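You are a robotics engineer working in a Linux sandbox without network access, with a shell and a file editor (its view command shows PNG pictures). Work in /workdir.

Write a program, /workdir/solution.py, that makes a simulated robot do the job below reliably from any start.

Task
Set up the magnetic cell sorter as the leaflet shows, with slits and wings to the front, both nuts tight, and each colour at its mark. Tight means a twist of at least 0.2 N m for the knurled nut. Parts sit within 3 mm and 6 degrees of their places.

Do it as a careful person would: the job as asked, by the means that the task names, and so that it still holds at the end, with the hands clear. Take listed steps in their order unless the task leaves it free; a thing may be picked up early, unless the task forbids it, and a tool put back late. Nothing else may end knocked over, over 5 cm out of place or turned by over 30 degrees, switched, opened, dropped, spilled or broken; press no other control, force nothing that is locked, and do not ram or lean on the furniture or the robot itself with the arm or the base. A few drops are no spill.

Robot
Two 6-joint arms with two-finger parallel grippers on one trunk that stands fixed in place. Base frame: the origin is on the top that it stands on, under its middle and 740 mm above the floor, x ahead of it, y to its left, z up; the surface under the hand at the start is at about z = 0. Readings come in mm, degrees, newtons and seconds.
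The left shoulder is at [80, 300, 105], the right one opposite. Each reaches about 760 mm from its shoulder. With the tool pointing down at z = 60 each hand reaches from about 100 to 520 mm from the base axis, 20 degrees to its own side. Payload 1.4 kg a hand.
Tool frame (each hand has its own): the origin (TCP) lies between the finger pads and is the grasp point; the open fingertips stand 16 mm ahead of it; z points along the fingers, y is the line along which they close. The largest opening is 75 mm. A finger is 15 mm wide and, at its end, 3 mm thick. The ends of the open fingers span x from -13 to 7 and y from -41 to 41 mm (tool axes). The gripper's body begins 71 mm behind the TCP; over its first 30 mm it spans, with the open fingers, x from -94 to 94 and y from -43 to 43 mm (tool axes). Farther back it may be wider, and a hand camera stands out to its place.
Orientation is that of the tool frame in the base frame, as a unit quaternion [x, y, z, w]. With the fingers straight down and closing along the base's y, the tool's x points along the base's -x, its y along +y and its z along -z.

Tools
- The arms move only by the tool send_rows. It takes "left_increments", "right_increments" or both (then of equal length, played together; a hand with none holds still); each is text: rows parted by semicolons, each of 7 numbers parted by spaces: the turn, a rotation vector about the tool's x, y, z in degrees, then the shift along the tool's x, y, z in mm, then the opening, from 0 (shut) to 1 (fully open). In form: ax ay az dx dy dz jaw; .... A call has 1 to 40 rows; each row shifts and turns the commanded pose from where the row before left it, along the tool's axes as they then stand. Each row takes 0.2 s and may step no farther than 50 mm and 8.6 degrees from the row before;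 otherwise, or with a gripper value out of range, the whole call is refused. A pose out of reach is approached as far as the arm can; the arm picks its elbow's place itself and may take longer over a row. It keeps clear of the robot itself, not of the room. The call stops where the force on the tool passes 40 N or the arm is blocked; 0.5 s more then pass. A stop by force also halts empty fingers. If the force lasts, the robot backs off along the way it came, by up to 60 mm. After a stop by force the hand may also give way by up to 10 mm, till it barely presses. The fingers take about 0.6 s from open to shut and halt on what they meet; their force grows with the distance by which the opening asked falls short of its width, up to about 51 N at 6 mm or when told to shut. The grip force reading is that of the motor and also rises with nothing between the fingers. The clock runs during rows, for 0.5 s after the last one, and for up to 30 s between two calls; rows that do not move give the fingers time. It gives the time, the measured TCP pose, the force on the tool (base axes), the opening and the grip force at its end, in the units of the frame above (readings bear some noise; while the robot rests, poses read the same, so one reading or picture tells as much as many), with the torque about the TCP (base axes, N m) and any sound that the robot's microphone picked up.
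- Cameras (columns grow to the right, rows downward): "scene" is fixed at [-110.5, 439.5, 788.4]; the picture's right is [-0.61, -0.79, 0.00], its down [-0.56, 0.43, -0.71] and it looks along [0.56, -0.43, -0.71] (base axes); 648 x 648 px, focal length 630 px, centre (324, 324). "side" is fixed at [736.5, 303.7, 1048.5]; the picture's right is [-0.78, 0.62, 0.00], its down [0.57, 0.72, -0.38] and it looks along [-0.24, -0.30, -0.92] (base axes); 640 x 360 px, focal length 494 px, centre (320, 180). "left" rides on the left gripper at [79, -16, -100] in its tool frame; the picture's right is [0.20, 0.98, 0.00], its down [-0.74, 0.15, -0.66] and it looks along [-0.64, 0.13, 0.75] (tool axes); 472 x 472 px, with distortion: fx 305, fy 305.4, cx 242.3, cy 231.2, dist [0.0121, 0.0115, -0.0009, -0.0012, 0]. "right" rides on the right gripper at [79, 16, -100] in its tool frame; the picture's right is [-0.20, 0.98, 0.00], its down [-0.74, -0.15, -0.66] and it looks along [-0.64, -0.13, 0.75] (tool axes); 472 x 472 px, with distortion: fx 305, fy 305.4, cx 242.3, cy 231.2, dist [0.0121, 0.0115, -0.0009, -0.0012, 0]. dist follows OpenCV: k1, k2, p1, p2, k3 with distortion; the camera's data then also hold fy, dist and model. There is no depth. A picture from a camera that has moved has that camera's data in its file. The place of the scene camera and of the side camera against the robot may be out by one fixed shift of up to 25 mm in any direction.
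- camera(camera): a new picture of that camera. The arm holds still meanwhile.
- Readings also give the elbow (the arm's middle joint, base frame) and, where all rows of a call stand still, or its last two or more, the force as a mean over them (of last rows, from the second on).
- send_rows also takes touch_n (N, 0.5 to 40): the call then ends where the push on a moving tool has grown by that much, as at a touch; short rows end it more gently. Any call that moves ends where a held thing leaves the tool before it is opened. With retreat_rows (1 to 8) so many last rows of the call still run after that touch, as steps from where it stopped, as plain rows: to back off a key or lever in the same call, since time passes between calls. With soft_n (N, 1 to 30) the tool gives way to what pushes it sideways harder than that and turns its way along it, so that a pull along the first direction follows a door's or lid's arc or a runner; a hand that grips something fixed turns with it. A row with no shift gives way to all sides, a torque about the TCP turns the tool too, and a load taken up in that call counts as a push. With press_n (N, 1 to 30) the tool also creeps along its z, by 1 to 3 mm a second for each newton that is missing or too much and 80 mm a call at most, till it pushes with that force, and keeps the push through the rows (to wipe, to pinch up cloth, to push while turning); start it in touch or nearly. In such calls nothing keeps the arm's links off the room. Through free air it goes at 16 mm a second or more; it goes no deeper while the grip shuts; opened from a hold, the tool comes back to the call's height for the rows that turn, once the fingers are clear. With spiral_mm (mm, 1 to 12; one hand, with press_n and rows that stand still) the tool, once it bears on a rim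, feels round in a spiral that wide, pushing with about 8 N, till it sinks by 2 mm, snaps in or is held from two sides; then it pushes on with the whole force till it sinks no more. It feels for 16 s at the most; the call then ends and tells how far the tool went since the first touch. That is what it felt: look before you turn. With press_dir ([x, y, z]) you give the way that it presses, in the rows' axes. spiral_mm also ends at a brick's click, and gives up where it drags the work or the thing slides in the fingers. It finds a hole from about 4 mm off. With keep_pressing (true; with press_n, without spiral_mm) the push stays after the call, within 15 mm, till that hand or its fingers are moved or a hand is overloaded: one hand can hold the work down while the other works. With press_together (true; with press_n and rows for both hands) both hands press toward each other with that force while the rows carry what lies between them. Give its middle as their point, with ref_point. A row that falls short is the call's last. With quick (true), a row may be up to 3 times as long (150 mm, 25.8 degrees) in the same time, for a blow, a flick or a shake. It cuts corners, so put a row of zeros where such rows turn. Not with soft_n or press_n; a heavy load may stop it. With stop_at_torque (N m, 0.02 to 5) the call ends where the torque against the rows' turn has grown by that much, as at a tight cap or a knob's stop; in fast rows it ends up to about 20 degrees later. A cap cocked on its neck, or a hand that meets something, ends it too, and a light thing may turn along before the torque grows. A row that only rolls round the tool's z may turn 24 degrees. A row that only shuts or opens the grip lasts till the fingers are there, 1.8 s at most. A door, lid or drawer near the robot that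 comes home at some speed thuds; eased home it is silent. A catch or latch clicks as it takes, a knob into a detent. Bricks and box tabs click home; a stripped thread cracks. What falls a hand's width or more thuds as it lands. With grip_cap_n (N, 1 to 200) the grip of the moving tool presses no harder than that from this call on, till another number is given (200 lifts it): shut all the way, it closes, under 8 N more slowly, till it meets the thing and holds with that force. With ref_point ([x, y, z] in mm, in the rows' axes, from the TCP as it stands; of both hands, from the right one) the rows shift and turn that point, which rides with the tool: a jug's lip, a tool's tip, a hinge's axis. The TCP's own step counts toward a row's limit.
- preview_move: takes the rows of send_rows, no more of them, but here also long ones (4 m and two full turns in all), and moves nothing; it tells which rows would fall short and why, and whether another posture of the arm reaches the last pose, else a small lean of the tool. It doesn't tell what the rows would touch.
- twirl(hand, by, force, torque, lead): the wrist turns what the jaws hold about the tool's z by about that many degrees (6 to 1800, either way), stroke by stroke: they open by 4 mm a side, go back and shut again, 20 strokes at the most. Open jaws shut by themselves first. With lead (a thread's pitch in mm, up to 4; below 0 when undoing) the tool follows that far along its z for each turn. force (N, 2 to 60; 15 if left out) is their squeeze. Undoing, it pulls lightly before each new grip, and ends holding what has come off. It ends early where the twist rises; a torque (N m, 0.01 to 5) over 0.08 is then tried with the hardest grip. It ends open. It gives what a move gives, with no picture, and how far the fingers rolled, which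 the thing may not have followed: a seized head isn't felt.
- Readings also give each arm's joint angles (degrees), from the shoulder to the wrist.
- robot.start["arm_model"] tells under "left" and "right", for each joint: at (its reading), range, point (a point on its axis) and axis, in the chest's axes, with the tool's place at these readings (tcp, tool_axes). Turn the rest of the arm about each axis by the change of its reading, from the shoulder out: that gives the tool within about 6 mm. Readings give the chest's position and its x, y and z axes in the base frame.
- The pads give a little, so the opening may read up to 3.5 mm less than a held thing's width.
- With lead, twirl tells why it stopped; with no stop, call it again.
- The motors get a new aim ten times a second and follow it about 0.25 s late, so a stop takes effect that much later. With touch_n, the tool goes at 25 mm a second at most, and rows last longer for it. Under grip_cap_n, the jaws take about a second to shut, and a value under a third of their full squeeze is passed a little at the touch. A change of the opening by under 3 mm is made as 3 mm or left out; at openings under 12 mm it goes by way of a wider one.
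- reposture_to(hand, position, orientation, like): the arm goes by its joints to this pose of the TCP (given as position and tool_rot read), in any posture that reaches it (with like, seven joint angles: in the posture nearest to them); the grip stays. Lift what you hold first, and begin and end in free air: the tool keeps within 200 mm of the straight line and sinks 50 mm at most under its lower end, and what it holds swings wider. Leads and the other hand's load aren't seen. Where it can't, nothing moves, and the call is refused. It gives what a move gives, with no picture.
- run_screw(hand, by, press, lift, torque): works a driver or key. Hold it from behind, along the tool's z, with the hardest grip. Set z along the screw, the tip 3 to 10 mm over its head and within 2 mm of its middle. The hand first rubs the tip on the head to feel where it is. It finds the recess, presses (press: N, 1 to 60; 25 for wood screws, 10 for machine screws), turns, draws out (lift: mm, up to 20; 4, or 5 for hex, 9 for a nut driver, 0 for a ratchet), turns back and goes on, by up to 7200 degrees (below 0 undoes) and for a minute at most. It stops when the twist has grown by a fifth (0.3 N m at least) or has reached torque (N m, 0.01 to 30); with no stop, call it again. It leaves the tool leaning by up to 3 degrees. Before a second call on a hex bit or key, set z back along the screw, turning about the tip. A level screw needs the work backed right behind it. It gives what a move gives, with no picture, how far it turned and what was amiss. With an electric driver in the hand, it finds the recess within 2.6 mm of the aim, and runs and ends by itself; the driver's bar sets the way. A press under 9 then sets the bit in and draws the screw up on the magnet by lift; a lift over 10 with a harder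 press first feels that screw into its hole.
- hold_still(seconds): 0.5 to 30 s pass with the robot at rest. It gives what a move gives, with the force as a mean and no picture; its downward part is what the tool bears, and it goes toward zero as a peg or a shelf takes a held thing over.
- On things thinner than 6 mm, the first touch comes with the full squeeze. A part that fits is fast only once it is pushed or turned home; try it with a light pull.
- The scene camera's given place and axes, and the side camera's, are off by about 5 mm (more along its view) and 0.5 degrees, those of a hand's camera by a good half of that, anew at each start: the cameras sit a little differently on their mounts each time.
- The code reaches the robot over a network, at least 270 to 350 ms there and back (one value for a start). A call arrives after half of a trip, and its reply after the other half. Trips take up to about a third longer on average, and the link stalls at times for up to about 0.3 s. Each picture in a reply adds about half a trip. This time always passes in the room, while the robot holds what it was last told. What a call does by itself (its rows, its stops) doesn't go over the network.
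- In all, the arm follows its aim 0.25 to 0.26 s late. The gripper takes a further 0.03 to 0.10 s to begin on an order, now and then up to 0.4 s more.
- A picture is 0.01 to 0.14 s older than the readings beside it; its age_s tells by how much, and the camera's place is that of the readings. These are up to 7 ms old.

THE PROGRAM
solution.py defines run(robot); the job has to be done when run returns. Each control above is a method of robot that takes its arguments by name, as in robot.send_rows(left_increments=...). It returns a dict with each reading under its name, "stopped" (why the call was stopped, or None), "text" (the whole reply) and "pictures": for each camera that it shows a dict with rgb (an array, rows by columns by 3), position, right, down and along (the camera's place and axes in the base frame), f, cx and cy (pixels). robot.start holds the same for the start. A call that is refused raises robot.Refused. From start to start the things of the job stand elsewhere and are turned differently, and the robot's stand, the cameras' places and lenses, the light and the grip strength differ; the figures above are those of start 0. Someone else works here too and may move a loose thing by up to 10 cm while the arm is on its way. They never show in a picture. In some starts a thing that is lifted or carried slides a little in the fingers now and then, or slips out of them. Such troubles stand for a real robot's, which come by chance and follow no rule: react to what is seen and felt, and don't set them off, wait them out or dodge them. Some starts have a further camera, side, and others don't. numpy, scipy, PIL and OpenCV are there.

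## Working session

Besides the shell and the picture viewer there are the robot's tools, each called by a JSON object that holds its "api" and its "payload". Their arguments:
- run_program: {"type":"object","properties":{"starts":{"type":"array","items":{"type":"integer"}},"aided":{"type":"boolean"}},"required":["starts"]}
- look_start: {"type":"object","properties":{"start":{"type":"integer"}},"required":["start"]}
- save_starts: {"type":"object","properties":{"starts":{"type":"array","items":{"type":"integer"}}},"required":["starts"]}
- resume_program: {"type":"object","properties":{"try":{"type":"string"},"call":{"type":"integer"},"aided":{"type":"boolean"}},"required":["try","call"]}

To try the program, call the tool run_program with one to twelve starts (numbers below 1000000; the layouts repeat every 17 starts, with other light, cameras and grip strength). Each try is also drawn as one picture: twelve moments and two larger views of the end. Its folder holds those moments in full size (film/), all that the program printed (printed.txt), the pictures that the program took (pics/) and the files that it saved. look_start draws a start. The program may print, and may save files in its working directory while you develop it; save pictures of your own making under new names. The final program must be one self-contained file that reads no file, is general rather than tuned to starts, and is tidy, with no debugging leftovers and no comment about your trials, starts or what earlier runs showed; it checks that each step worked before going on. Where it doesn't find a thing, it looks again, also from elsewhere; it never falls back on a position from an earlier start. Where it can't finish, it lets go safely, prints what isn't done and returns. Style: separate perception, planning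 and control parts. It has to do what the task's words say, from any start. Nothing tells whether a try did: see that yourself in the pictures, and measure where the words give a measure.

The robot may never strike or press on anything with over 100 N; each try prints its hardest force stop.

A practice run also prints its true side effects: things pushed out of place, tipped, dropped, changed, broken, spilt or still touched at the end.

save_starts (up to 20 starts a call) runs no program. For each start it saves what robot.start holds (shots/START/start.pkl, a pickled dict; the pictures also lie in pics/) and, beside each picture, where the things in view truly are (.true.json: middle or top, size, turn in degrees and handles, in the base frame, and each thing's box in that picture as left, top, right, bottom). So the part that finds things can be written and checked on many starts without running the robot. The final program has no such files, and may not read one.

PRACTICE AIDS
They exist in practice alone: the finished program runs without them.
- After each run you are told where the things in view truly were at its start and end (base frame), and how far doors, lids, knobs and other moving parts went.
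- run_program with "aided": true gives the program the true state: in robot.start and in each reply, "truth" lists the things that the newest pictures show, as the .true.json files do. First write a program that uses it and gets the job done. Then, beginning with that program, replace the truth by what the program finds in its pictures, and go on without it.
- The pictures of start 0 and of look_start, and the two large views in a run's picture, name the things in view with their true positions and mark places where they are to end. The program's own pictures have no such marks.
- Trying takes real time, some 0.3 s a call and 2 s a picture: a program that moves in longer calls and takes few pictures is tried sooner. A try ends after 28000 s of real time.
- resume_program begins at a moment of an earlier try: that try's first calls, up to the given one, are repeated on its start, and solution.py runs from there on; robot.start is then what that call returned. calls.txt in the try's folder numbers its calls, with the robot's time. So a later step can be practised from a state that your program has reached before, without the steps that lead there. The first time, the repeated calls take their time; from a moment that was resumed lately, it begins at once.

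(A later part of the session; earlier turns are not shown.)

```bash
cd /workdir && cat src/a_kin.py src/b_shape.py
```

```text
from functools import lru_cache

import cv2
import numpy as np
from scipy.spatial import ConvexHull
from scipy.spatial.transform import Rotation as Rot

UP = np.array([0.0, 0.0, 1.0])
HANDS = ("left", "right")


# ---------------------------------------------------------------- geometry

def unit(v):
    v = np.asarray(v, float)
    return v / np.linalg.norm(v, axis=-1, keepdims=True)


def wrap(deg):
    return (deg + 180.0) % 360.0 - 180.0


def axis_rot(axis, deg):
    """Rotation matrices about the coordinate axis 0, 1 or 2."""
    a = np.radians(np.asarray(deg, float))
    i, j = (axis + 1) % 3, (axis + 2) % 3
    R = np.zeros(a.shape + (3, 3))
    R[..., axis, axis] = 1.0
    R[..., i, i] = R[..., j, j] = np.cos(a)
    R[..., j, i] = np.sin(a)
    R[..., i, j] = -np.sin(a)
    return R


def pose(R=None, p=(0.0, 0.0, 0.0)):
    """Homogeneous transforms; broadcasts over leading axes."""
    R = np.eye(3) if R is None else np.asarray(R, float)
    p = np.asarray(p, float)
    T = np.zeros(np.broadcast_shapes(R.shape[:-2], p.shape[:-1]) + (4, 4))
    T[..., :3, :3] = R
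    T[..., :3, 3] = p
    T[..., 3, 3] = 1.0
    return T


def flat_pose(x, y, yaw, z=0.0):
    return pose(axis_rot(2, yaw), (x, y, z))


def inv(T):
    Rt = np.swapaxes(T[..., :3, :3], -1, -2)
    return pose(Rt, -(Rt @ T[..., :3, 3:])[..., 0])


def apply(T, pts):
    return np.asarray(pts, float) @ T[:3, :3].T + T[:3, 3]


def shifted(T, d):
    T = np.array(T, float)
    T[..., :3, 3] += d
    return T


def rotvec(R):
    return np.degrees(cv2.Rodrigues(np.ascontiguousarray(R[:3, :3]))[0].ravel())


def from_rotvec(deg):
    return cv2.Rodrigues(np.radians(np.asarray(deg, float)))[0]


def twist(v):
    return pose(from_rotvec(v[3:]), v[:3])


def untwist(T):
    return np.concatenate([T[:3, 3], rotvec(T)])


def adjoint(T):
    """Carries a small motion (mm, degrees) from the frame T to the frame that T is given in."""
    A = np.zeros((6, 6))
    A[:3, :3] = A[3:, 3:] = T[:3, :3]
    x, y, z = np.radians(T[:3, 3])
    A[:3, 3:] = np.array([[0, -z, y], [z, 0, -x], [-y, x, 0]]) @ T[:3, :3]
    return A


def yaw_of(T):
    return float(np.degrees(np.arctan2(T[1, 0] - T[0, 1], T[0, 0] + T[1, 1])))


def read_pose(reply, hand):
    return pose(Rot.from_quat(reply[hand + "_tool_rot"]).as_matrix(), reply[hand + "_position"])


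def tool_rot(heading, tilt):
    """Tool axes with level jaws, the fingers leaning from straight down toward the heading."""
    return axis_rot(2, heading) @ axis_rot(1, 180.0 - np.asarray(tilt, float))


def blend(A, B, s):
    return pose(A[:3, :3] @ from_rotvec(s * rotvec(A[:3, :3].T @ B[:3, :3])),
                (1 - s) * A[:3, 3] + s * B[:3, 3])


# -------------------------------------------------------------- kinematics

class Kinematics:
    """One arm. Joints: swing, shoulder, elbow, pitch, yaw, roll, in degrees as read."""

    SHOULDER_OUT, UPPER, FORE, FORE_BEND = 20.0, 264.03, 252.24, 13.76
    WRIST, HAND, CRANK = 74.0, 166.3, 44.0
    LOW = np.array([-148.0, -88.0, 2.0, -88.0, 2.0, -118.0])
    HIGH = np.array([173.0, 118.0, 175.0, 88.0, 178.0, 118.0])

    def __init__(self, hand):
        self.sign = 1.0 if hand == "right" else -1.0
        self.root = np.array([60.0, -300.0 * self.sign, 105.0])

    def chain(self, q):
        """Shoulder, elbow, pitch joint and yaw joint as points, and the tool pose."""
        q = np.asarray(q, float)
        swing = axis_rot(2, self.sign * q[..., 0])
        shoulder = self.root + self.SHOULDER_OUT * swing[..., :, 0]
        elbow = shoulder + self.UPPER * (swing @ axis_rot(1, q[..., 1]))[..., :, 2]
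        pitch = elbow + self.FORE * (swing @ axis_rot(1, q[..., 1] + q[..., 2] - self.FORE_BEND))[..., :, 2]
        R = swing @ axis_rot(1, q[..., 1] + q[..., 2] + q[..., 3])
        yaw = pitch + self.WRIST * R[..., :, 2]
        R = R @ axis_rot(0, self.sign * (q[..., 4] - 90.0)) @ axis_rot(2, self.sign * q[..., 5])
        return shoulder, elbow, pitch, yaw, pose(R, yaw + self.HAND * R[..., :, 2] + self.CRANK * R[..., :, 0])

    def forward(self, q):
        return self.chain(q)[4]

    def axes(self, q):
        """A point on each joint's axis, the axes' directions, and the tool pose."""
        shoulder, elbow, pitch, yaw, T = self.chain(q)
        level = axis_rot(2, self.sign * q[0])[:, 1]
        across = np.cross(level, (yaw - pitch) / self.WRIST)
        return (np.array([self.root, shoulder, elbow, pitch, yaw, yaw]),
                np.array([self.sign * UP, level, level, level, self.sign * across, self.sign * T[:3, 2]]), T)

    def gravity(self, q, load=0.0):
        """Torque of the arm's weight and of a load (kg) about each joint, in N m."""
        at, along, T = self.axes(q)
        middles = np.array([(at[1] + at[2]) / 2, (at[2] + at[3]) / 2, (at[3] + 3 * at[4]) / 4,
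                            apply(T, (-40.0, 0.0, -106.0)), T[:3, 3]])
        borne = np.array([1.47, 0.98, 0.47, 1.0, load]) * (np.array([1, 2, 3, 5, 5]) >= np.arange(6)[:, None])
        lever = borne @ middles - borne.sum(1)[:, None] * at
        return 9.81e-3 * (lever[:, 0] * along[:, 1] - lever[:, 1] * along[:, 0])

    def inverse(self, T):
        """Joint angles, and the least room in degrees to a limit (negative: out of reach)."""
        R = T[..., :3, :3]
        w = T[..., :3, 3] - self.HAND * R[..., :, 2] - self.CRANK * R[..., :, 0] - self.root
        swing = np.degrees(np.arctan2(w[..., 1], w[..., 0]))
        L = axis_rot(2, -swing) @ R
        total = np.degrees(np.arctan2(L[..., 0, 2], L[..., 2, 2]))
        total = np.where(total < -45.0, total + 360.0, total)
        yaw = -np.degrees(np.arcsin(np.clip(L[..., 1, 2], -1, 1)))
        roll = np.degrees(np.arctan2(L[..., 1, 0], L[..., 1, 1]))
        r = np.hypot(w[..., 0], w[..., 1]) - self.SHOULDER_OUT - self.WRIST * np.sin(np.radians(total))
        h = w[..., 2] - self.WRIST * np.cos(np.radians(total))
        d = np.hypot(r, h)
        bend = np.arccos(np.clip((d * d - self.UPPER ** 2 - self.FORE ** 2) / (2 * self.UPPER * self.FORE), -1, 1))
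        shoulder = np.degrees(np.arctan2(r, h) - np.arctan2(self.FORE * np.sin(bend), self.UPPER + self.FORE * np.cos(bend)))
        elbow = np.degrees(bend) + self.FORE_BEND
        q = np.stack([self.sign * swing, shoulder, elbow, total - shoulder - elbow,
                      90.0 + self.sign * yaw, self.sign * roll], -1)
        room = np.minimum(q - self.LOW, self.HIGH - q).min(-1)
        return q, np.minimum(room, self.UPPER + self.FORE - d)


# ------------------------------------------------------------ shape models

TONES = {
    "red": (1.0, -0.5, -0.5), "purple": (0.3, -1.0, 0.7), "green": (-0.6, 1.0, -0.4),
    "blue": (-0.9, -0.1, 1.0), "orange": (1.0, -0.1, -0.9), "yellow": (0.6, 0.4, -1.0),
    "brass": (0.7, 0.3, -1.0), "dark": (-0.33, -0.34, -0.33), "light": (0.33, 0.34, 0.33),
    "any": (0.0, 0.0, 0.0),
}


class Shape:
    """Solids for hiding and clearance, and the outlines that a camera sees of them.

    An outline point is a row of: place, tangent, outward direction, tone of the inner side, weight.
    """

    STEP = 2.5

    def __init__(self):
        self.hulls, self.drums, self.cones = [], [], []
        self.corners, self._ball = np.zeros((0, 3)), None
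        self.points, self.front, self.back = np.zeros((0, 13)), np.zeros((0, 3)), np.zeros((0, 3))

    def _add(self, P, along, out, tone, weight, front, back):
        n = len(P)
        full = lambda v: np.broadcast_to(np.asarray(v, float), (n, 3))
        rows = np.hstack([P, full(along), full(out), full(TONES[tone]), np.full((n, 1), weight)])
        self.points = np.vstack([self.points, rows])
        self.front = np.vstack([self.front, full(front)])
        self.back = np.vstack([self.back, full(back)])

    def line(self, a, b, out, tone, front=(0, 0, 0), back=(0, 0, 0), weight=1.0, trim=1.2):
        """An edge that shows while the face `front` looks at the camera and the face `back` does not."""
        a, b = np.array(a, float), np.array(b, float)
        length = np.linalg.norm(b - a)
        s = np.linspace(trim, length - trim, max(2, int(length / self.STEP)))[:, None]
        self._add(a + s * (b - a) / length, (b - a) / length, out, tone, weight, front, back)

    def patch(self, lo, hi, z, tone, weight=1.0, sides="xXyY"):
        (x0, y0), (x1, y1) = lo, hi
        for side, a, b, out in (("y", (x0, y0), (x1, y0), (0, -1, 0)), ("Y", (x0, y1), (x1, y1), (0, 1, 0)),
                                ("x", (x0, y0), (x0, y1), (-1, 0, 0)), ("X", (x1, y0), (x1, y1), (1, 0, 0))):
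            if side in sides:
                self.line((*a, z), (*b, z), out, tone, front=UP, weight=weight)

    def ring(self, x, y, z, r, tone, weight=1.0, front=UP, back=None, out=None):
        """A level circle; `front`, `back` and `out` may be "wall" for the outward radial direction."""
        a = np.linspace(0, 2 * np.pi, max(12, int(4 * np.pi * r / self.STEP)), endpoint=False)
        radial = np.stack([np.cos(a), np.sin(a), 0 * a], 1)
        pick = lambda v, default: radial if isinstance(v, str) else default if v is None else v
        self._add(radial * r + (x, y, z), np.cross(UP, radial), pick(out, radial), tone, weight,
                  pick(front, (0, 0, 0)), pick(back, (0, 0, 0)))

    def hull(self, corners):
        """A convex solid."""
        self.hulls.append(np.unique(ConvexHull(corners).equations.round(4), axis=0))
        self.corners = np.vstack([self.corners, corners])

    def box(self, lo, hi, tone=None, weight=1.0, foot=1.0, trim=1.2):
        ends = np.array([lo, hi], float)
        self.hull([(x, y, z) for x in ends[:, 0] for y in ends[:, 1] for z in ends[:, 2]])
        if tone is None:
            return
        for k in range(3):
            i, j = (k + 1) % 3, (k + 2) % 3
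            for si in (0, 1):
                for sj in (0, 1):
                    a, b = ends.copy()
                    a[i] = b[i] = ends[si, i]
                    a[j] = b[j] = ends[sj, j]
                    ni, nj = np.eye(3)[i] * (2 * si - 1), np.eye(3)[j] * (2 * sj - 1)
                    w = weight * (foot if min(ni[2], nj[2]) < 0 else 1.0)
                    if w > 0:
                        self.line(a, b, ni + nj, tone, ni, nj, w, trim)
                        self.line(a, b, ni + nj, tone, nj, ni, w, trim)

    def drum(self, x, y, z0, z1, r, tone=None, weight=1.0, top=1.0, foot=1.0):
        """An upright cylinder."""
        self.drums.append((x, y, z0, z1, r))
        self.corners = np.vstack([self.corners, [(x + i * r, y + j * r, z) for i in (-1, 1) for j in (-1, 1)
                                                 for z in (z0, z1)]])
        if tone is None:
            return
        self.cones.append((x, y, z0, z1, r, TONES[tone], weight))
        for z, face, w in ((z1, UP, top), (z0, -UP, foot)):
            if w > 0:
                self.ring(x, y, z, r, tone, weight * w, front=face, back="wall")
                self.ring(x, y, z, r, tone, weight * w, front="wall", back=face, out=face)

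    def ball(self):
        """Middle and radius of a sphere round the solids."""
        if self._ball is None:
            middle = (self.corners.min(0) + self.corners.max(0)) / 2
            self._ball = middle, np.linalg.norm(self.corners - middle, axis=1).max()
        return self._ball

    def outline(self, eye):
        """The outline points that face a camera at `eye`, in the shape's frame."""
        view = eye - self.points[:, :3]
        dist = np.linalg.norm(view, axis=1)
        shown = ((view * self.front).sum(1) > 0.06 * dist) | ~self.front.any(1)
        rows = [self.points[shown & ((view * self.back).sum(1) <= 0)]]
        for x, y, z0, z1, r, tone, weight in self.cones:
            d = np.hypot(eye[0] - x, eye[1] - y)
            if d < 2 * r:
                continue
            z = np.linspace(z0 + 1, z1 - 1, max(3, int((z1 - z0) / self.STEP)))
            for side in (-1, 1):
                a = np.arctan2(eye[1] - y, eye[0] - x) + side * np.arccos(r / d)
                out = np.array([np.cos(a), np.sin(a), 0.0])
                row = np.tile([x + r * out[0], y + r * out[1], 0, *UP, *out, *tone, weight], (len(z), 1))
                row[:, 2] = z
                rows.append(row)
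        return np.vstack(rows)

    def hides(self, eye, P, grow=0.0):
        """Which of the points lie behind the shape's solids, seen from `eye`."""
        d = P - eye
        d = np.where(np.abs(d) < 1e-9, 1e-9, d)
        hidden = np.zeros(len(P), bool)
        for planes in self.hulls:
            rate = d @ planes[:, :3].T
            t = (grow - planes[:, 3] - planes[:, :3] @ eye) / np.where(np.abs(rate) < 1e-9, 1e-9, rate)
            hidden |= np.where(rate <= -1e-9, t, 0).max(1) < np.where(rate > -1e-9, t, 1).min(1).clip(max=1)
        a = d[:, 0] ** 2 + d[:, 1] ** 2
        for x, y, z0, z1, r in self.drums:
            b = (d[:, 0] * (x - eye[0]) + d[:, 1] * (y - eye[1])) / a
            q = b * b - ((x - eye[0]) ** 2 + (y - eye[1]) ** 2 - (r + grow) ** 2) / a
            half = np.sqrt(np.maximum(q, 0))
            t0, t1 = (z0 - grow - eye[2]) / d[:, 2], (z1 + grow - eye[2]) / d[:, 2]
            near, far = np.maximum(b - half, np.minimum(t0, t1)), np.minimum(b + half, np.maximum(t0, t1))
            hidden |= (q > 0) & (near < far) & (near < 1) & (far > 0)
        return hidden

    def distance(self, P):
        """Distance of points from the solids, negative inside."""
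        best = np.full(P.shape[:-1], np.inf)
        for planes in self.hulls:
            best = np.minimum(best, (P @ planes[:, :3].T + planes[:, 3]).max(-1))
        for x, y, z0, z1, r in self.drums:
            a, b = np.hypot(P[..., 0] - x, P[..., 1] - y) - r, np.maximum(z0 - P[..., 2], P[..., 2] - z1)
            best = np.minimum(best, np.hypot(np.maximum(a, 0), np.maximum(b, 0)) + np.minimum(np.maximum(a, b), 0))
        return best
```

```bash
cd /workdir && cat src/c_parts.py src/d_picture.py
```

```text
# ------------------------------------------------------ the sorter's parts
# Each part's frame has its origin in the middle of its underside, z up and the front toward -y.

COLOURS = ("green", "orange", "blue", "yellow")
PITCH, HOLDER_PITCH = 40.0, 44.0
BASE_TOP, SEAT_Y = 12.0, -2.5
POST_X, POST_Y, POST_SHOULDER, POST_TOP = 98.0, 10.4, 109.0, 154.0
RACK_TOP, BAR_TOP, NUT_TOP, TUBE_TOP, COLUMN_TOP, STRAINER_TOP = 36.0, 30.0, 16.0, 75.0, 93.0, 28.0


def slot_x(index, pitch=PITCH):
    return (index - 1.5) * pitch


def stand_shape(order=COLOURS, hx=117.3, hy=56.7, fx=83.8, fy0=-26.1, fy1=21.2, fz=18.4, fw=4.0, mw=12.3, my0=-48.1, my1=-33.5, pr=6.9, pr2=3.9, py=POST_Y, px=POST_X, sh=POST_SHOULDER):
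    s = Shape()
    s.order = order
    s.box((-hx, -hy, 0), (hx, hy, BASE_TOP), "dark", foot=0)
    for i, colour in enumerate(order):
        s.patch((slot_x(i) - mw, my0), (slot_x(i) + mw, my1), BASE_TOP + 0.2, colour)
    for x in (-px, px):
        s.drum(x, py, BASE_TOP, sh, pr, "any", 0.5, top=0.6, foot=0)
        s.drum(x, py, sh, POST_TOP, pr2, "any", 0.5, top=0, foot=0)
    s.patch((-fx, fy0), (fx, fy1), fz, "light", 0.5)
    s.patch((-fx + fw, fy0 + fw), (fx - fw, fy1 - fw), fz, "dark", 0.5)
    return s


def rack_shape(hx=78.1, hy=18.6, r=6.4):
    s = Shape()
    s.box((-hx, -hy, 0), (hx, hy, RACK_TOP), "red", trim=3)
    for i in range(4):
        s.ring(slot_x(i), 0, RACK_TOP, r, "dark")
    return s


def bar_shape(hx=111.2, hy=17.3, py=10.0, r=4.3, sy=-3.0, sw=4.5):
    s = Shape()
    s.box((-hx, -hy, 0), (hx, hy, BAR_TOP), "purple")
    for x in (-POST_X, POST_X):
        s.ring(x, py, BAR_TOP, r, "dark")
    for i in range(4):
        s.patch((slot_x(i) - sw, sy - sw), (slot_x(i) + sw, sy + sw), BAR_TOP, "dark", sides="xXY")
    return s


def nut_shape(r=11.65, h=NUT_TOP, hole=4.0):
    s = Shape()
    s.drum(0, 0, 0, h, r, "brass")
    s.ring(0, 0, h, hole, "dark")
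    return s


def tube_shape(colour="blue", r=5.9, z0=41.6, z1=69.3):
    s = Shape()
    s.drum(0, 0, z0, z1, r, colour, top=0)
    s.ring(0, 0, z1, r, colour, front="wall", out=UP)
    s.drum(0, 0, 0, TUBE_TOP, 5.4)
    return s


def column_shape(r=7.7, rim=8.7, z0=44.0):
    s = Shape()
    s.drum(0, 0, z0, COLUMN_TOP - 2, r, "any", 0.6, top=0, foot=0.5)
    s.ring(0, 0, COLUMN_TOP - 0.5, rim, "any", 0.6)
    s.drum(0, 0, 0, z0, 4.0)
    return s


def strainer_shape(colour="blue", r=10.9, z0=11.3, spout=5.1, inner=8.7):
    s = Shape()
    s.drum(0, 0, z0, STRAINER_TOP, r, colour, foot=0.5)
    s.drum(0, 0, 0, z0, spout, colour, 0.5, top=0)
    return s


def tube_holder_shape(hx=87.6, hy=18.7, top=29.1):
    s = Shape()
    s.box((-hx, -hy, 0), (hx, hy, top))
    s.patch((-hx, -hy), (hx, hy), top, "light")
    return s


def column_holder_shape(hx=88.0, y0=-14.6, y1=21.3, top=49.2):
    s = Shape()
    s.box((-hx, y0, 0), (hx, y1, top))
    s.patch((-hx, y0), (hx, y1), top, "light")
    return s


def spare_holder_shape(hx=88.0, hy=19.0, top=16.0, r=6.5):
    s = Shape()
    s.box((-hx, -hy, 0), (hx, hy, top))
    s.patch((-hx, -hy), (hx, hy), top, "light")
    for i in range(4):
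        s.ring(slot_x(i, HOLDER_PITCH), 0, top, r, "dark", 2.0)
    return s


def on_leaflet(x, up):
    """A place on the leaflet's face, from its distances along and up that face."""
    return np.array([x, 0.5 * up, 2.5 + 0.866 * up])


def leaflet_shape():
    s = Shape()
    s.STEP = 7.0
    s.hull([(x, y, z) for x in (-209, 209) for y, z in ((0, 0), (0, 2.4), (150.5, 263), (191, 0))])
    face, up, along = np.array([0, -0.866, 0.5]), np.array([0, 0.5, 0.866]), np.array([1.0, 0, 0])
    for (x0, u0), (x1, u1), tone, weight in (((-209, 0), (209, 301), "light", 0.7), ((72, 15), (193, 77), "dark", 2.0)):
        for a, b, out in (((x0, u0), (x1, u0), -up), ((x0, u1), (x1, u1), up),
                          ((x0, u0), (x0, u1), -along), ((x1, u0), (x1, u1), along)):
            s.line(on_leaflet(*a), on_leaflet(*b), out, tone, front=face, weight=weight)
    return s


# ------------------------------------------------------- the robot's shape

@lru_cache(maxsize=None)
def gripper_shape(hand, width):
    """The gripper's solids and its fingers' outline, in the tool frame."""
    s = Shape()
    s.STEP = 1.5
    knuckle = [(6, 0, -12), (-22, 0, -12), (6, 7.7, -12), (-22, 7.7, -12)]
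    tip = knuckle + [(6, 0, 15.3), (-7.5, 0, 15.3), (6, 3, 15.3), (-7.5, 3, 15.3)]
    root = knuckle + [(7, 23, -48), (9, 25, -70), (9, 3, -70), (-64, 3, -70), (-64, 25, -70)]
    for side in (-1, 1):
        at = lambda *points: (np.array(points, float) + (0, width / 2, 0)) * (1, side, 1)
        out = np.array([0.0, side, 0.0])
        s.hull(at(*tip))
        s.hull(at(*root))
        s.line(*at((5.58, 2.84, 15.13), (5.49, 7.66, -11.75)), out, "dark", trim=2)
        s.line(*at((5.49, 7.66, -11.75), (5.95, 21.13, -45)), out, "dark", trim=4)
        s.line(*at((-7.03, -0.28, 15.13), (-57.6, 2.64, -42)), -out, "dark", trim=4)
        s.line(*at((5.58, 0.9, 15.13), (5.58, 1.8, 15.13)), UP, "dark", weight=3, trim=0)
    s.box((-94, -45, -105), (12, 45, -66))
    s.box((-76, -32, -150), (-12, 32, -105))
    return s


def limb_shape(kin, q):
    """The arm from its foot to the wrist, generously."""
    shoulder, elbow, pitch, yaw, T = kin.chain(q)
    joints = [kin.root * (1, 1, 0), shoulder, elbow, pitch, yaw, apply(T, (-kin.CRANK, 0, -130))]
    ball = 48.0 * unit([(x, y, z) for x in (-1, 0, 1) for y in (-1, 0, 1) for z in (-1, 0, 1) if (x + y + z) % 2])
    s = Shape()
    for a, b in zip(joints, joints[1:]):
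        s.hull(np.vstack([a + ball, b + ball]))
    return s


# ---------------------------------------------------- perception: pictures

HUES = {"red": (-12, 10), "orange": (11, 31), "yellow": (33, 58), "brass": (33, 52),
        "green": (95, 165), "blue": (200, 238), "purple": (248, 290)}


class Picture:
    """An undistorted, white-balanced picture with the camera's stated pose."""

    GREY = 150.0

    def __init__(self, name, data):
        self.name = name
        self.f = np.array([data["f"], data.get("fy", data["f"])], float)
        self.c = np.array([data["cx"], data["cy"]], float) - 0.5
        axes = np.stack([data["right"], data["down"], data["along"]], 1)
        self.stated = pose(Rot.from_matrix(axes).as_matrix(), data["position"])
        rgb = np.asarray(data["rgb"], np.float32)
        self.size = np.array(rgb.shape[1::-1])
        if data.get("dist") is not None:
            K = np.array([[self.f[0], 0, self.c[0]], [0, self.f[1], self.c[1]], [0, 0, 1]])
            maps = cv2.initUndistortRectifyMap(K, np.asarray(data["dist"], float), None, K,
                                               rgb.shape[1::-1], cv2.CV_32FC1)
            rgb = cv2.remap(rgb, *maps, cv2.INTER_CUBIC, borderMode=cv2.BORDER_REPLICATE)
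        self.rgb = rgb
        self._hsv = self._slopes = None

    def project(self, X):
        """Pixels of points given in the camera's frame."""
        return self.c + self.f * X[..., :2] / np.maximum(X[..., 2:], 1e-3)

    def rays(self, uv):
        n = (np.asarray(uv, float) - self.c) / self.f
        return np.concatenate([n, np.ones_like(n[..., :1])], -1)

    def sees(self, X, border=5):
        uv = self.project(X)
        return (X[..., 2] > 20) & (uv >= border).all(-1) & (uv <= self.size - 1 - border).all(-1)

    def sample(self, uv, image=None):
        """Colours at an array (rows, columns, 2) of pixels."""
        uv = np.asarray(uv, np.float32)
        return cv2.remap(self.rgb if image is None else image, uv[..., 0], uv[..., 1], cv2.INTER_LINEAR,
                         borderMode=cv2.BORDER_REPLICATE)

    def table_colour(self, T):
        """The colour of the bare table top, or None where too little of it shows."""
        grid = np.mgrid[60:800:8, -280:260:8, 0:1].reshape(3, -1).T
        X = apply(inv(T), grid)
        X = X[self.sees(X)]
        if len(X) < 60:
            return None
        rgb = self.sample(self.project(X)[None])[0]
        top = rgb.max(1)
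        rgb = rgb[(top > 75) & (top < 240) & (rgb.min(1) > 0.62 * top)]
        return np.median(rgb, 0) if len(rgb) > 40 else None

    def balance(self, grey):
        self.rgb = (self.rgb * (self.GREY / grey)).astype(np.float32)
        self._hsv = self._slopes = None

    def mask(self, colour, least=0.3):
        if self._hsv is None:
            self._hsv = cv2.cvtColor(cv2.GaussianBlur(np.maximum(self.rgb, 0), (0, 0), 0.6), cv2.COLOR_RGB2HSV)
        hue, sat, val = np.moveaxis(self._hsv, -1, 0)
        lo, hi = HUES[colour]
        return ((hue - lo) % 360 < hi - lo) & (sat > least) & (sat * val > 16)

    def blobs(self, colour, least=0.3, area=6):
        """Pixel lists of the connected patches of a colour."""
        n, labels, stats, _ = cv2.connectedComponentsWithStats(self.mask(colour, least).astype(np.uint8))
        found = []
        for k in np.flatnonzero(stats[1:, 4] >= area) + 1:
            x, y, w, h = stats[k, :4]
            found.append(np.argwhere(labels[y:y + h, x:x + w] == k)[:, ::-1] + (x, y))
        return found

    def normals(self, X, along, out):
        """Pixels and outward picture normals of outline points given in the camera's frame."""
        uv = self.project(X)
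        t = self.project(X + 0.5 * along) - uv
        t /= np.linalg.norm(t, axis=1, keepdims=True) + 1e-9
        n = np.stack([t[:, 1], -t[:, 0]], 1)
        return uv, n * np.where(((self.project(X + 0.5 * out) - uv) * n).sum(1) < 0, -1, 1)[:, None]

    def agreement(self, uv, n, tone, shifts):
        """How well the expected colour steps show at the outline points, for each shift of them all."""
        if self._slopes is None:
            smooth = cv2.GaussianBlur(self.rgb, (0, 0), 1.0)
            self._slopes = [cv2.Sobel(smooth, -1, dx, 1 - dx, scale=-0.25) for dx in (1, 0)]
        at = uv[:, None] + shifts[None]
        drop = sum(self.sample(at, self._slopes[k]) * n[:, k, None, None] for k in (0, 1))
        strength = np.where(tone.any(1)[:, None], (drop * tone[:, None]).sum(-1), np.abs(drop.mean(-1)))
        return strength / (np.abs(strength) + 14.0)

    def edges(self, uv, n, tone, reach):
        """Offset along each normal of the best matching edge, a weight from 0 to 1, and which side is lighter."""
        s = np.arange(-reach - 2, reach + 2.01, 0.5)
        line = uv[:, None] + s[None, :, None] * n[:, None]
        t = np.stack([-n[:, 1], n[:, 0]], 1)[:, None]
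        rgb = sum(self.sample(line + k * t) for k in (-1.0, 0.0, 1.0)) / 3
        drop = sum(w * (rgb[:, 4 - k:len(s) - 4 - k] - rgb[:, 4 + k:len(s) - 4 + k])
                   for k, w in ((1, 0.35), (2, 0.45), (3, 0.2)))
        strength = np.where(tone.any(1)[:, None], (drop * tone[:, None]).sum(-1), np.abs(drop).mean(-1))
        s, inner = s[4:-4], strength[:, 1:-1]
        peak = (inner >= strength[:, :-2]) & (inner > strength[:, 2:]) & (inner > 0)
        score = np.where(peak, np.sqrt(np.abs(inner)) * np.exp(-0.5 * (s[1:-1] / (0.8 * reach)) ** 2), 0)
        k, i = score.argmax(1) + 1, np.arange(len(uv))
        a, b, c = strength[i, k - 1], strength[i, k], strength[i, k + 1]
        offset = s[k] + 0.25 * np.clip((a - c) / np.minimum(a - 2 * b + c, -1e-6), -1, 1)
        weight = np.where(score.max(1) > 0, np.clip((b - 3.0) / 9.0, 0, 1), 0)
        return offset, weight, np.tanh(drop[i, k].mean(-1) / 30.0)
```

```bash
cd /workdir && cat src/e_world.py
```

```text
# ----------------------------------------------- perception: the world model

class Belief:
    """A joint Gaussian over small corrections to everything that is estimated."""

    SIZE = 260

    def __init__(self):
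        self.P = np.zeros((self.SIZE, self.SIZE))
        self.owners, self.used = [], 0

    def add(self, owner, size):
        block = slice(self.used, self.used + size)
        self.owners.append((owner, block))
        self.used += size
        return block

    def zeros(self):
        return np.zeros((6, self.SIZE))

    def reset(self, block, sigma):
        self.P[block] = self.P[:, block] = 0
        self.widen(block, sigma)

    def widen(self, block, sigma):
        sigma = np.asarray(sigma, float)
        self.P[block, block] += np.diag(sigma ** 2) if sigma.ndim == 1 else sigma

    def replace(self, block, J):
        """The block's error becomes J times the present errors."""
        self.P[block] = J @ self.P
        self.P[:, block] = self.P @ J.T

    def update(self, measure, H, g):
        """Take in the likelihood exp(g'y - y'Hy/2), where measure() gives y and its Jacobian."""
        done = np.zeros(self.SIZE)
        for _ in range(4):
            y, J = measure()
            PJ = self.P @ J.T
            K = PJ @ np.linalg.inv(np.eye(len(H)) + H @ J @ PJ)
            step = K @ (g - H @ (y - J @ done)) - done
            for owner, block in self.owners:
                owner.correct(step[block])
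            done += step
            if np.abs(step).max() < 0.3:
                break
        self.P -= K @ H @ PJ.T
        self.P = (self.P + self.P.T) / 2


class FixedCamera:
    SIGMA = (14, 14, 14, 0.6, 0.6, 0.6)

    def __init__(self, belief, stated):
        self.belief, self.T, self.block = belief, stated, belief.add(self, 6)
        self.forget()

    def forget(self):
        self.belief.reset(self.block, self.SIGMA)

    def correct(self, step):
        self.T = self.T @ twist(step)

    def camera(self):
        J = self.belief.zeros()
        J[:, self.block] = adjoint(self.T)
        return self.T, J


class ArmModel:
    """Where an arm truly is: its readings plus the errors of its foot, its joints and its camera mount.

    Each joint has five error terms: offset, gain, give under weight, play, and a part that fades with posture.
    """

    MIDDLE = np.array([20.0, 20.0, 85.0, 60.0, 90.0, 0.0])
    USUAL = np.array([[0, 0, 0, 0, 0, 0], [0, 0, 0, 0, 0, 0], [0, 0, 0.3, 0.4, 0.4, 0],
                      [-0.13, -0.04, -0.02, -0.02, -0.03, -0.03], [0, 0, 0, 0, 0, 0]], float)
    SPREAD = np.array([[1, 1.5, 2, 2, 1.5, 2], [0.1, 0.5, 0.3, 0.4, 0.3, 0.1], [0, 0.15, 0.2, 0.4, 0.5, 0.2],
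                       [0.04, 0.03, 0.02, 0.03, 0.04, 0.04], [0.04, 0.04, 0.05, 0.07, 0.07, 0.07]], float)
    FOOT, MOUNT = (4, 4, 3, 0.3, 0.8, 0.3), (1.5, 1.5, 4, 0.3, 0.3, 0.3)
    PLAY = 0.13

    def __init__(self, belief, hand, reading, camera):
        self.belief, self.hand, self.kin = belief, hand, Kinematics(hand)
        self.foot, self.terms = np.eye(4), self.USUAL.copy()
        self.stated_mount = inv(reading) @ camera
        self.mount = self.stated_mount
        self.q, self.side = self.kin.inverse(reading)[0], np.zeros(6)
        self.width, self.load = 75.0, 0.0
        self.block = belief.add(self, 42)
        self.fading = slice(self.block.stop - 6, self.block.stop)
        self.forget()

    def forget(self):
        self.belief.reset(self.block, np.concatenate([self.FOOT, self.MOUNT, self.SPREAD.ravel()]))

    def correct(self, step):
        root = pose(p=self.kin.root)
        self.foot = self.foot @ root @ twist(step[:6]) @ inv(root)
        self.mount = self.mount @ twist(step[6:12])
        self.terms += step[12:].reshape(5, 6)

    def side_after(self, path):
        """On which side of its play each joint stands after going through these joint angles."""
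        side, q = self.side, self.q
        for to in path:
            side, q = np.clip(side + (to - q) / self.PLAY, -1, 1), to
        return side

    def moved(self, q, side):
        keep = np.exp(-np.linalg.norm(q - self.q) / 25.0)
        self.terms[4] *= keep
        self.belief.P[self.fading] *= keep
        self.belief.P[:, self.fading] *= keep
        self.belief.widen(self.fading, self.SPREAD[4] * np.sqrt(1 - keep ** 2))
        self.q, self.side = q, side

    def factors(self, q, side):
        return np.array([np.ones(6), (q - self.MIDDLE) / 57.3, self.kin.gravity(q, self.load), side, np.ones(6)])

    def error(self, q, side):
        return (self.terms * self.factors(q, side)).sum(0)

    def true_joints(self):
        return self.q + self.error(self.q, self.side)

    def pose(self):
        return self.foot @ self.kin.forward(self.true_joints())

    def frame(self):
        """The tool's true pose, and how it moves (in the base frame) with each error."""
        factors = self.factors(self.q, self.side)
        at, along, T = self.kin.axes(self.q + (self.terms * factors).sum(0))
        screws = adjoint(self.foot) @ np.vstack([np.radians(np.cross(at, along)).T, along.T])
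        J = self.belief.zeros()
        J[:, self.block] = np.hstack([adjoint(self.foot @ pose(p=self.kin.root)), np.zeros((6, 6))]
                                     + [screws * f for f in factors])
        return self.foot @ T, J

    def camera(self):
        T, J = self.frame()
        J[:, self.block.start + 6:self.block.start + 12] = adjoint(T @ self.mount)
        return T @ self.mount, J


class Thing:
    """A rigid thing whose pose is given in the frame of its parent: the table (None), a thing or an arm."""

    def __init__(self, belief, kind, shape, colour=None):
        self.belief, self.kind, self.shape, self.colour = belief, kind, shape, colour
        self.name = f"{colour} {kind}" if kind in ("tube", "strainer") else kind
        self.parent = self.local = None
        self.block = belief.add(self, 6)

    @property
    def known(self):
        return self.local is not None

    @property
    def small(self):
        return self.kind in ("tube", "strainer", "nut", "column")

    def correct(self, step):
        if self.known and step.any():
            self.local = self.local @ twist(step)

    def pose(self):
        return self.local if self.parent is None else self.parent.pose() @ self.local

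    def frame(self):
        T, J = (np.eye(4), self.belief.zeros()) if self.parent is None else self.parent.frame()
        T = T @ self.local
        J[:, self.block] = adjoint(T)
        return T, J

    def put(self, parent, local, sigma):
        """Start afresh from a pose; sigma is given along the parent's axes."""
        self.parent, self.local = parent, np.array(local, float)
        self.belief.reset(self.block, np.zeros(6))
        self.loosen(sigma)

    def loosen(self, sigma):
        turn = adjoint(pose(self.local[:3, :3].T))
        self.belief.widen(self.block, turn @ np.diag(np.square(sigma, dtype=float)) @ turn.T)

    def hand_to(self, parent):
        """Keep the pose, but from now on move with another parent."""
        T, J = self.frame()
        P, JP = (np.eye(4), self.belief.zeros()) if parent is None else parent.frame()
        self.belief.replace(self.block, adjoint(inv(T)) @ (J - JP))
        self.parent, self.local = parent, inv(P) @ T


def relative(frame, of):
    """The pose of one frame in another, with the Jacobian along its own axes."""
    (C, JC), (T, JT) = frame(), of()
    return inv(C) @ T, adjoint(inv(T)) @ (JT - JC)


class Fit:
    """A shape's outline matched to the edges of a picture, from a pose A (camera frame) with covariance S."""

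    NOISE, NUISANCE = 0.45, np.array([0.15, 0.15, 0.2, 0.35])

    def __init__(self, picture, shape, A, S, shown):
        self.picture, self.shape, self.A, self.shown = picture, shape, A, shown
        self.S = S + np.diag([1e-4] * 6)
        self.start, self.weight = A, np.zeros(0)
        self.quality = self.count = self.share = self.surprise = 0.0
        if self.choose_points():
            doubt = self.doubt(self.S)
            if doubt > 1.3:
                doubt = self.search()
            for reach in [r for r in (9.0, 6.0, 4.0) if r < 3.5 * doubt] + [3.0, 2.0, 2.0]:
                if reach > 2.0 and not self.choose_points():
                    break
                self.refine(reach)

    def choose_points(self):
        points = self.shape.outline(inv(self.A)[:3, 3])
        self.points = points[self.shown(self.A, points[:, :3])]
        self.share = len(self.points) / max(len(points), 1)
        if len(self.points) < 8:
            self.quality = self.count = 0.0
            return False
        self.linearise()
        return True

    def linearise(self):
        R, P = self.A[:3, :3], self.points
        X = apply(self.A, P[:, :3])
        self.uv, self.n = self.picture.normals(X, P[:, 3:6] @ R.T, P[:, 6:9] @ R.T)
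        self.J = self.slopes(X, P[:, :3], self.n)
        self.weight = P[:, 12] * np.clip(Shape.STEP * self.picture.f[0] / X[:, 2] / 3.0, 0.3, 1.3)

    def slopes(self, X, P, n):
        """Pixels moved along n for each small motion of the shape."""
        nf = n * self.picture.f
        g = np.column_stack([nf / X[:, 2:], -(nf * X[:, :2]).sum(1) / X[:, 2] ** 2]) @ self.A[:3, :3]
        return np.hstack([g, np.radians(np.cross(P, g))])

    def doubt(self, S):
        return float(np.sqrt(np.percentile(((self.J @ S) * self.J).sum(1), 85)))

    def search(self):
        """Slide the outline over the picture to where it agrees best; gives the doubt that is left, in pixels."""
        middle = np.tile(self.points[:, :3].mean(0), (2, 1))
        J = self.slopes(apply(self.A, middle), middle, np.eye(2))
        spread = J @ self.S @ J.T + 0.5 * np.eye(2)
        radius = min(3.2 * np.sqrt(np.linalg.eigvalsh(spread)[1]), 40.0)
        steps = np.arange(-16, 17) * max(1.0, radius / 16)
        shifts = np.stack(np.meshgrid(steps, steps), -1).reshape(-1, 2)
        far = ((shifts @ np.linalg.inv(spread)) * shifts).sum(1)
        shifts, far = shifts[far < 11], far[far < 11]
        some = slice(None, None, len(self.uv) // 110 + 1)
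        score = self.weight[some] @ self.picture.agreement(self.uv[some], self.n[some], self.points[some, 9:12], shifts)
        gain = self.S @ J.T @ np.linalg.inv(spread)
        self.A = self.A @ twist(gain @ shifts[(score / self.weight[some].sum() - 0.004 * far).argmax()])
        return self.doubt(self.S - gain @ J @ self.S)

    def refine(self, reach):
        self.linearise()
        offset, clear, lighter = self.picture.edges(self.uv, self.n, self.points[:, 9:12], reach)
        J = np.column_stack([self.J, self.n, np.ones(len(offset)), lighter])
        prior = np.zeros((10, 10))
        prior[:6, :6], prior[6:, 6:] = np.linalg.inv(self.S), np.diag(self.NUISANCE ** -2)
        away = np.concatenate([untwist(inv(self.start) @ self.A), np.zeros(4)])
        x = np.zeros(10)
        for scale in (0.6, 0.35, 0.25):
            w = self.weight * clear / (1 + ((offset - J @ x) / (scale * reach)) ** 2) ** 1.5 / self.NOISE ** 2
            H, g = J.T @ (J * w[:, None]), J.T @ (w * offset)
            x = np.linalg.solve(H + prior, g - prior @ away)
        self.A = self.A @ twist(x[:6])
        self.residual, self.used = offset - J @ x, w
        self.count = self.weight @ (clear * (np.abs(self.residual) < 1.0))
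        self.quality = self.count / self.weight.sum()
        self.surprise = float((away + x)[:6] @ prior[:6, :6] @ (away + x)[:6])
        spare = H[:6, 6:] @ np.linalg.inv((H + prior)[6:, 6:])
        self.H = H[:6, :6] - spare @ H[6:, :6]
        self.g = g[:6] - spare @ g[6:] - self.H @ x[:6]

    def verdict(self, small):
        """True where the shape is there, False where it should show but does not, else None."""
        if self.quality > 0.55 and self.count > (7 if small else 25) and self.surprise < 22:
            return True
        if self.share > 0.5 and self.weight.sum() > (9 if small else 40) and (self.quality < 0.4 or self.surprise >= 22):
            return False
        return None

    def score(self):
        """Matched outline less unmatched outline."""
        return self.count * (2 - 1 / self.quality) if self.quality else -np.inf

    def likelihood(self):
        """Information and gradient about the fitted pose, allowing for flaws in the shape."""
        turn = min(0.4, 12.0 / self.shape.ball()[1])
        soften = np.linalg.inv(np.eye(6) + self.H @ np.diag(np.square([0.12] * 3 + [turn] * 3)))
        H = soften @ self.H
        return (H + H.T) / 2, soften @ self.g


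class View:
    """A picture, and how the arms stood when it was taken."""

    def __init__(self, picture, arms):
        self.picture, self.name = picture, picture.name
        self.stance = {hand: (arm.q, arm.side, arm.width, arm.load) for hand, arm in arms.items()}
        self.T = picture.stated


class World:
    """The estimate of the arms, the cameras and the things on the table."""

    def __init__(self, start):
        self.belief = belief = Belief()
        pictures = {name: Picture(name, data) for name, data in start["pictures"].items()}
        self.arms = {hand: ArmModel(belief, hand, read_pose(start, hand), pictures[hand].stated) for hand in HANDS}
        self.cameras = {name: self.arms.get(name) or FixedCamera(belief, p.stated) for name, p in pictures.items()}
        self.greys = {}
        self.stand, self.rack = Thing(belief, "stand", stand_shape()), Thing(belief, "rack", rack_shape())
        self.bar = Thing(belief, "bar", bar_shape())
        self.nuts = [Thing(belief, "nut", nut_shape()) for _ in range(2)]
        self.tubes = [Thing(belief, "tube", tube_shape(c), c) for c in COLOURS]
        self.columns = [Thing(belief, "column", column_shape()) for _ in range(4)]
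        self.strainers = [Thing(belief, "strainer", strainer_shape(c), c) for c in COLOURS]
        self.tube_holder = Thing(belief, "tube holder", tube_holder_shape())
        self.column_holder = Thing(belief, "column holder", column_holder_shape())
        self.spare_holder = Thing(belief, "spare holder", spare_holder_shape())
        self.leaflet = Thing(belief, "leaflet", leaflet_shape())
        self.things = [self.stand, self.bar, self.rack, self.column_holder, self.tube_holder, self.spare_holder,
                       *self.tubes, *self.strainers, *self.nuts, *self.columns, self.leaflet]
        self.order = COLOURS

    def known(self):
        return [t for t in self.things if t.known]

    def view(self, name, data):
        picture = Picture(name, data)
        if name in self.arms:
            arm = self.arms[name]
            arm.moved(arm.kin.inverse(picture.stated @ inv(arm.stated_mount))[0], arm.side)
        view = View(picture, self.arms)
        view.T = self.cameras[name].camera()[0]
        grey = picture.table_colour(view.T)
        if grey is not None:
            self.greys[name] = grey
        picture.balance(self.greys.get(name, np.full(3, Picture.GREY)))
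        return view

    def recall(self, view):
        """Put the arms' models back to how they stood for a view."""
        for hand, (q, side, width, load) in view.stance.items():
            arm = self.arms[hand]
            arm.moved(q, side)
            arm.width, arm.load = width, load
        view.T = self.cameras[view.name].camera()[0]

    def screens(self, view):
        """Everything that can hide something in a view: (thing, shape, pose in the camera's frame)."""
        back = inv(view.T)
        found = [(t, t.shape, back @ t.pose()) for t in self.known()]
        for hand, arm in self.arms.items():
            found.append((arm, gripper_shape(hand, round(arm.width)), back @ arm.pose()))
            if hand != view.name:
                found.append((arm, limb_shape(arm.kin, arm.true_joints()), back @ arm.foot))
        return [(owner, shape, inv(A), apply(A, shape.ball()[0]), shape.ball()[1]) for owner, shape, A in found]

    @staticmethod
    def clear(picture, screens, X, but=None):
        """Which points (camera frame) lie in the picture with nothing in front of them."""
        ok = picture.sees(X)
        rays, depth = unit(X), np.linalg.norm(X, axis=1)
        for owner, shape, back, middle, radius in screens:
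            along = rays @ middle
            near = ok & (middle @ middle - along ** 2 < (radius + 3) ** 2) & (along - radius < depth)
            if owner is not but and near.any():
                ok[near] = ~shape.hides(back[:3, 3], apply(back, X[near]), 1.0)
        return ok

    def shown(self, view, thing, screens):
        return lambda A, P: (self.clear(view.picture, screens, apply(A, P), thing)
                             & ~thing.shape.hides(inv(A)[:3, 3], P, -0.4))

    def fit(self, view, thing, screens, guess=None, sigma=None):
        """Match a thing where it is believed to be, or else at a guessed pose in the base frame."""
        camera = self.cameras[view.name].camera
        A, J = relative(camera, thing.frame if guess is None else lambda: (guess, self.belief.zeros()))
        S = 2.0 * J @ self.belief.P @ J.T
        if guess is not None:
            turn = adjoint(pose(guess[:3, :3].T))
            S[:2] = S[:, :2] = 0
            S += turn @ np.diag(np.square(sigma, dtype=float)) @ turn.T
        return Fit(view.picture, thing.shape, A, S, self.shown(view, thing, screens))

    def plausible(self, view, thing, fit):
        """Whether a match that was found without the belief's help agrees with it."""
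        A, J = relative(self.cameras[view.name].camera, thing.frame)
        H, y = fit.likelihood()[0], untwist(inv(fit.A) @ A)
        return y @ np.linalg.solve(np.eye(6) + 2.0 * H @ J @ self.belief.P @ J.T, H @ y) < 25

    def accept(self, view, thing, fit):
        camera = self.cameras[view.name].camera

        def measure():
            A, J = relative(camera, thing.frame)
            return untwist(inv(fit.A) @ A), J

        self.belief.update(measure, *fit.likelihood())
        view.T = camera()[0]

    def sight_fingers(self, view):
        """The open fingers tell how the hand's camera sits on its mount."""
        arm = self.arms.get(view.name)
        if arm is not None and arm.width > 74:
            A, J = relative(arm.camera, arm.frame)
            fit = Fit(view.picture, gripper_shape(arm.hand, 75), A, 2.0 * J @ self.belief.P @ J.T,
                      lambda A, P: view.picture.sees(apply(A, P)))
            if fit.quality > 0.6:
                self.accept(view, arm, fit)

    def observe(self, view, things):
        """Take in what a view shows of these things; gives for each True (seen), False (not there) or None."""
        self.recall(view)
        verdict, screens = {}, None
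        for thing in things:
            if thing.known:
                screens = screens or self.screens(view)
                fit = self.fit(view, thing, screens)
                verdict[thing] = fit.verdict(thing.small)
                if verdict[thing]:
                    before = view.T
                    self.accept(view, thing, fit)
                    screens = screens if np.abs(untwist(inv(before) @ view.T)).max() < 0.3 else None
        return verdict
```

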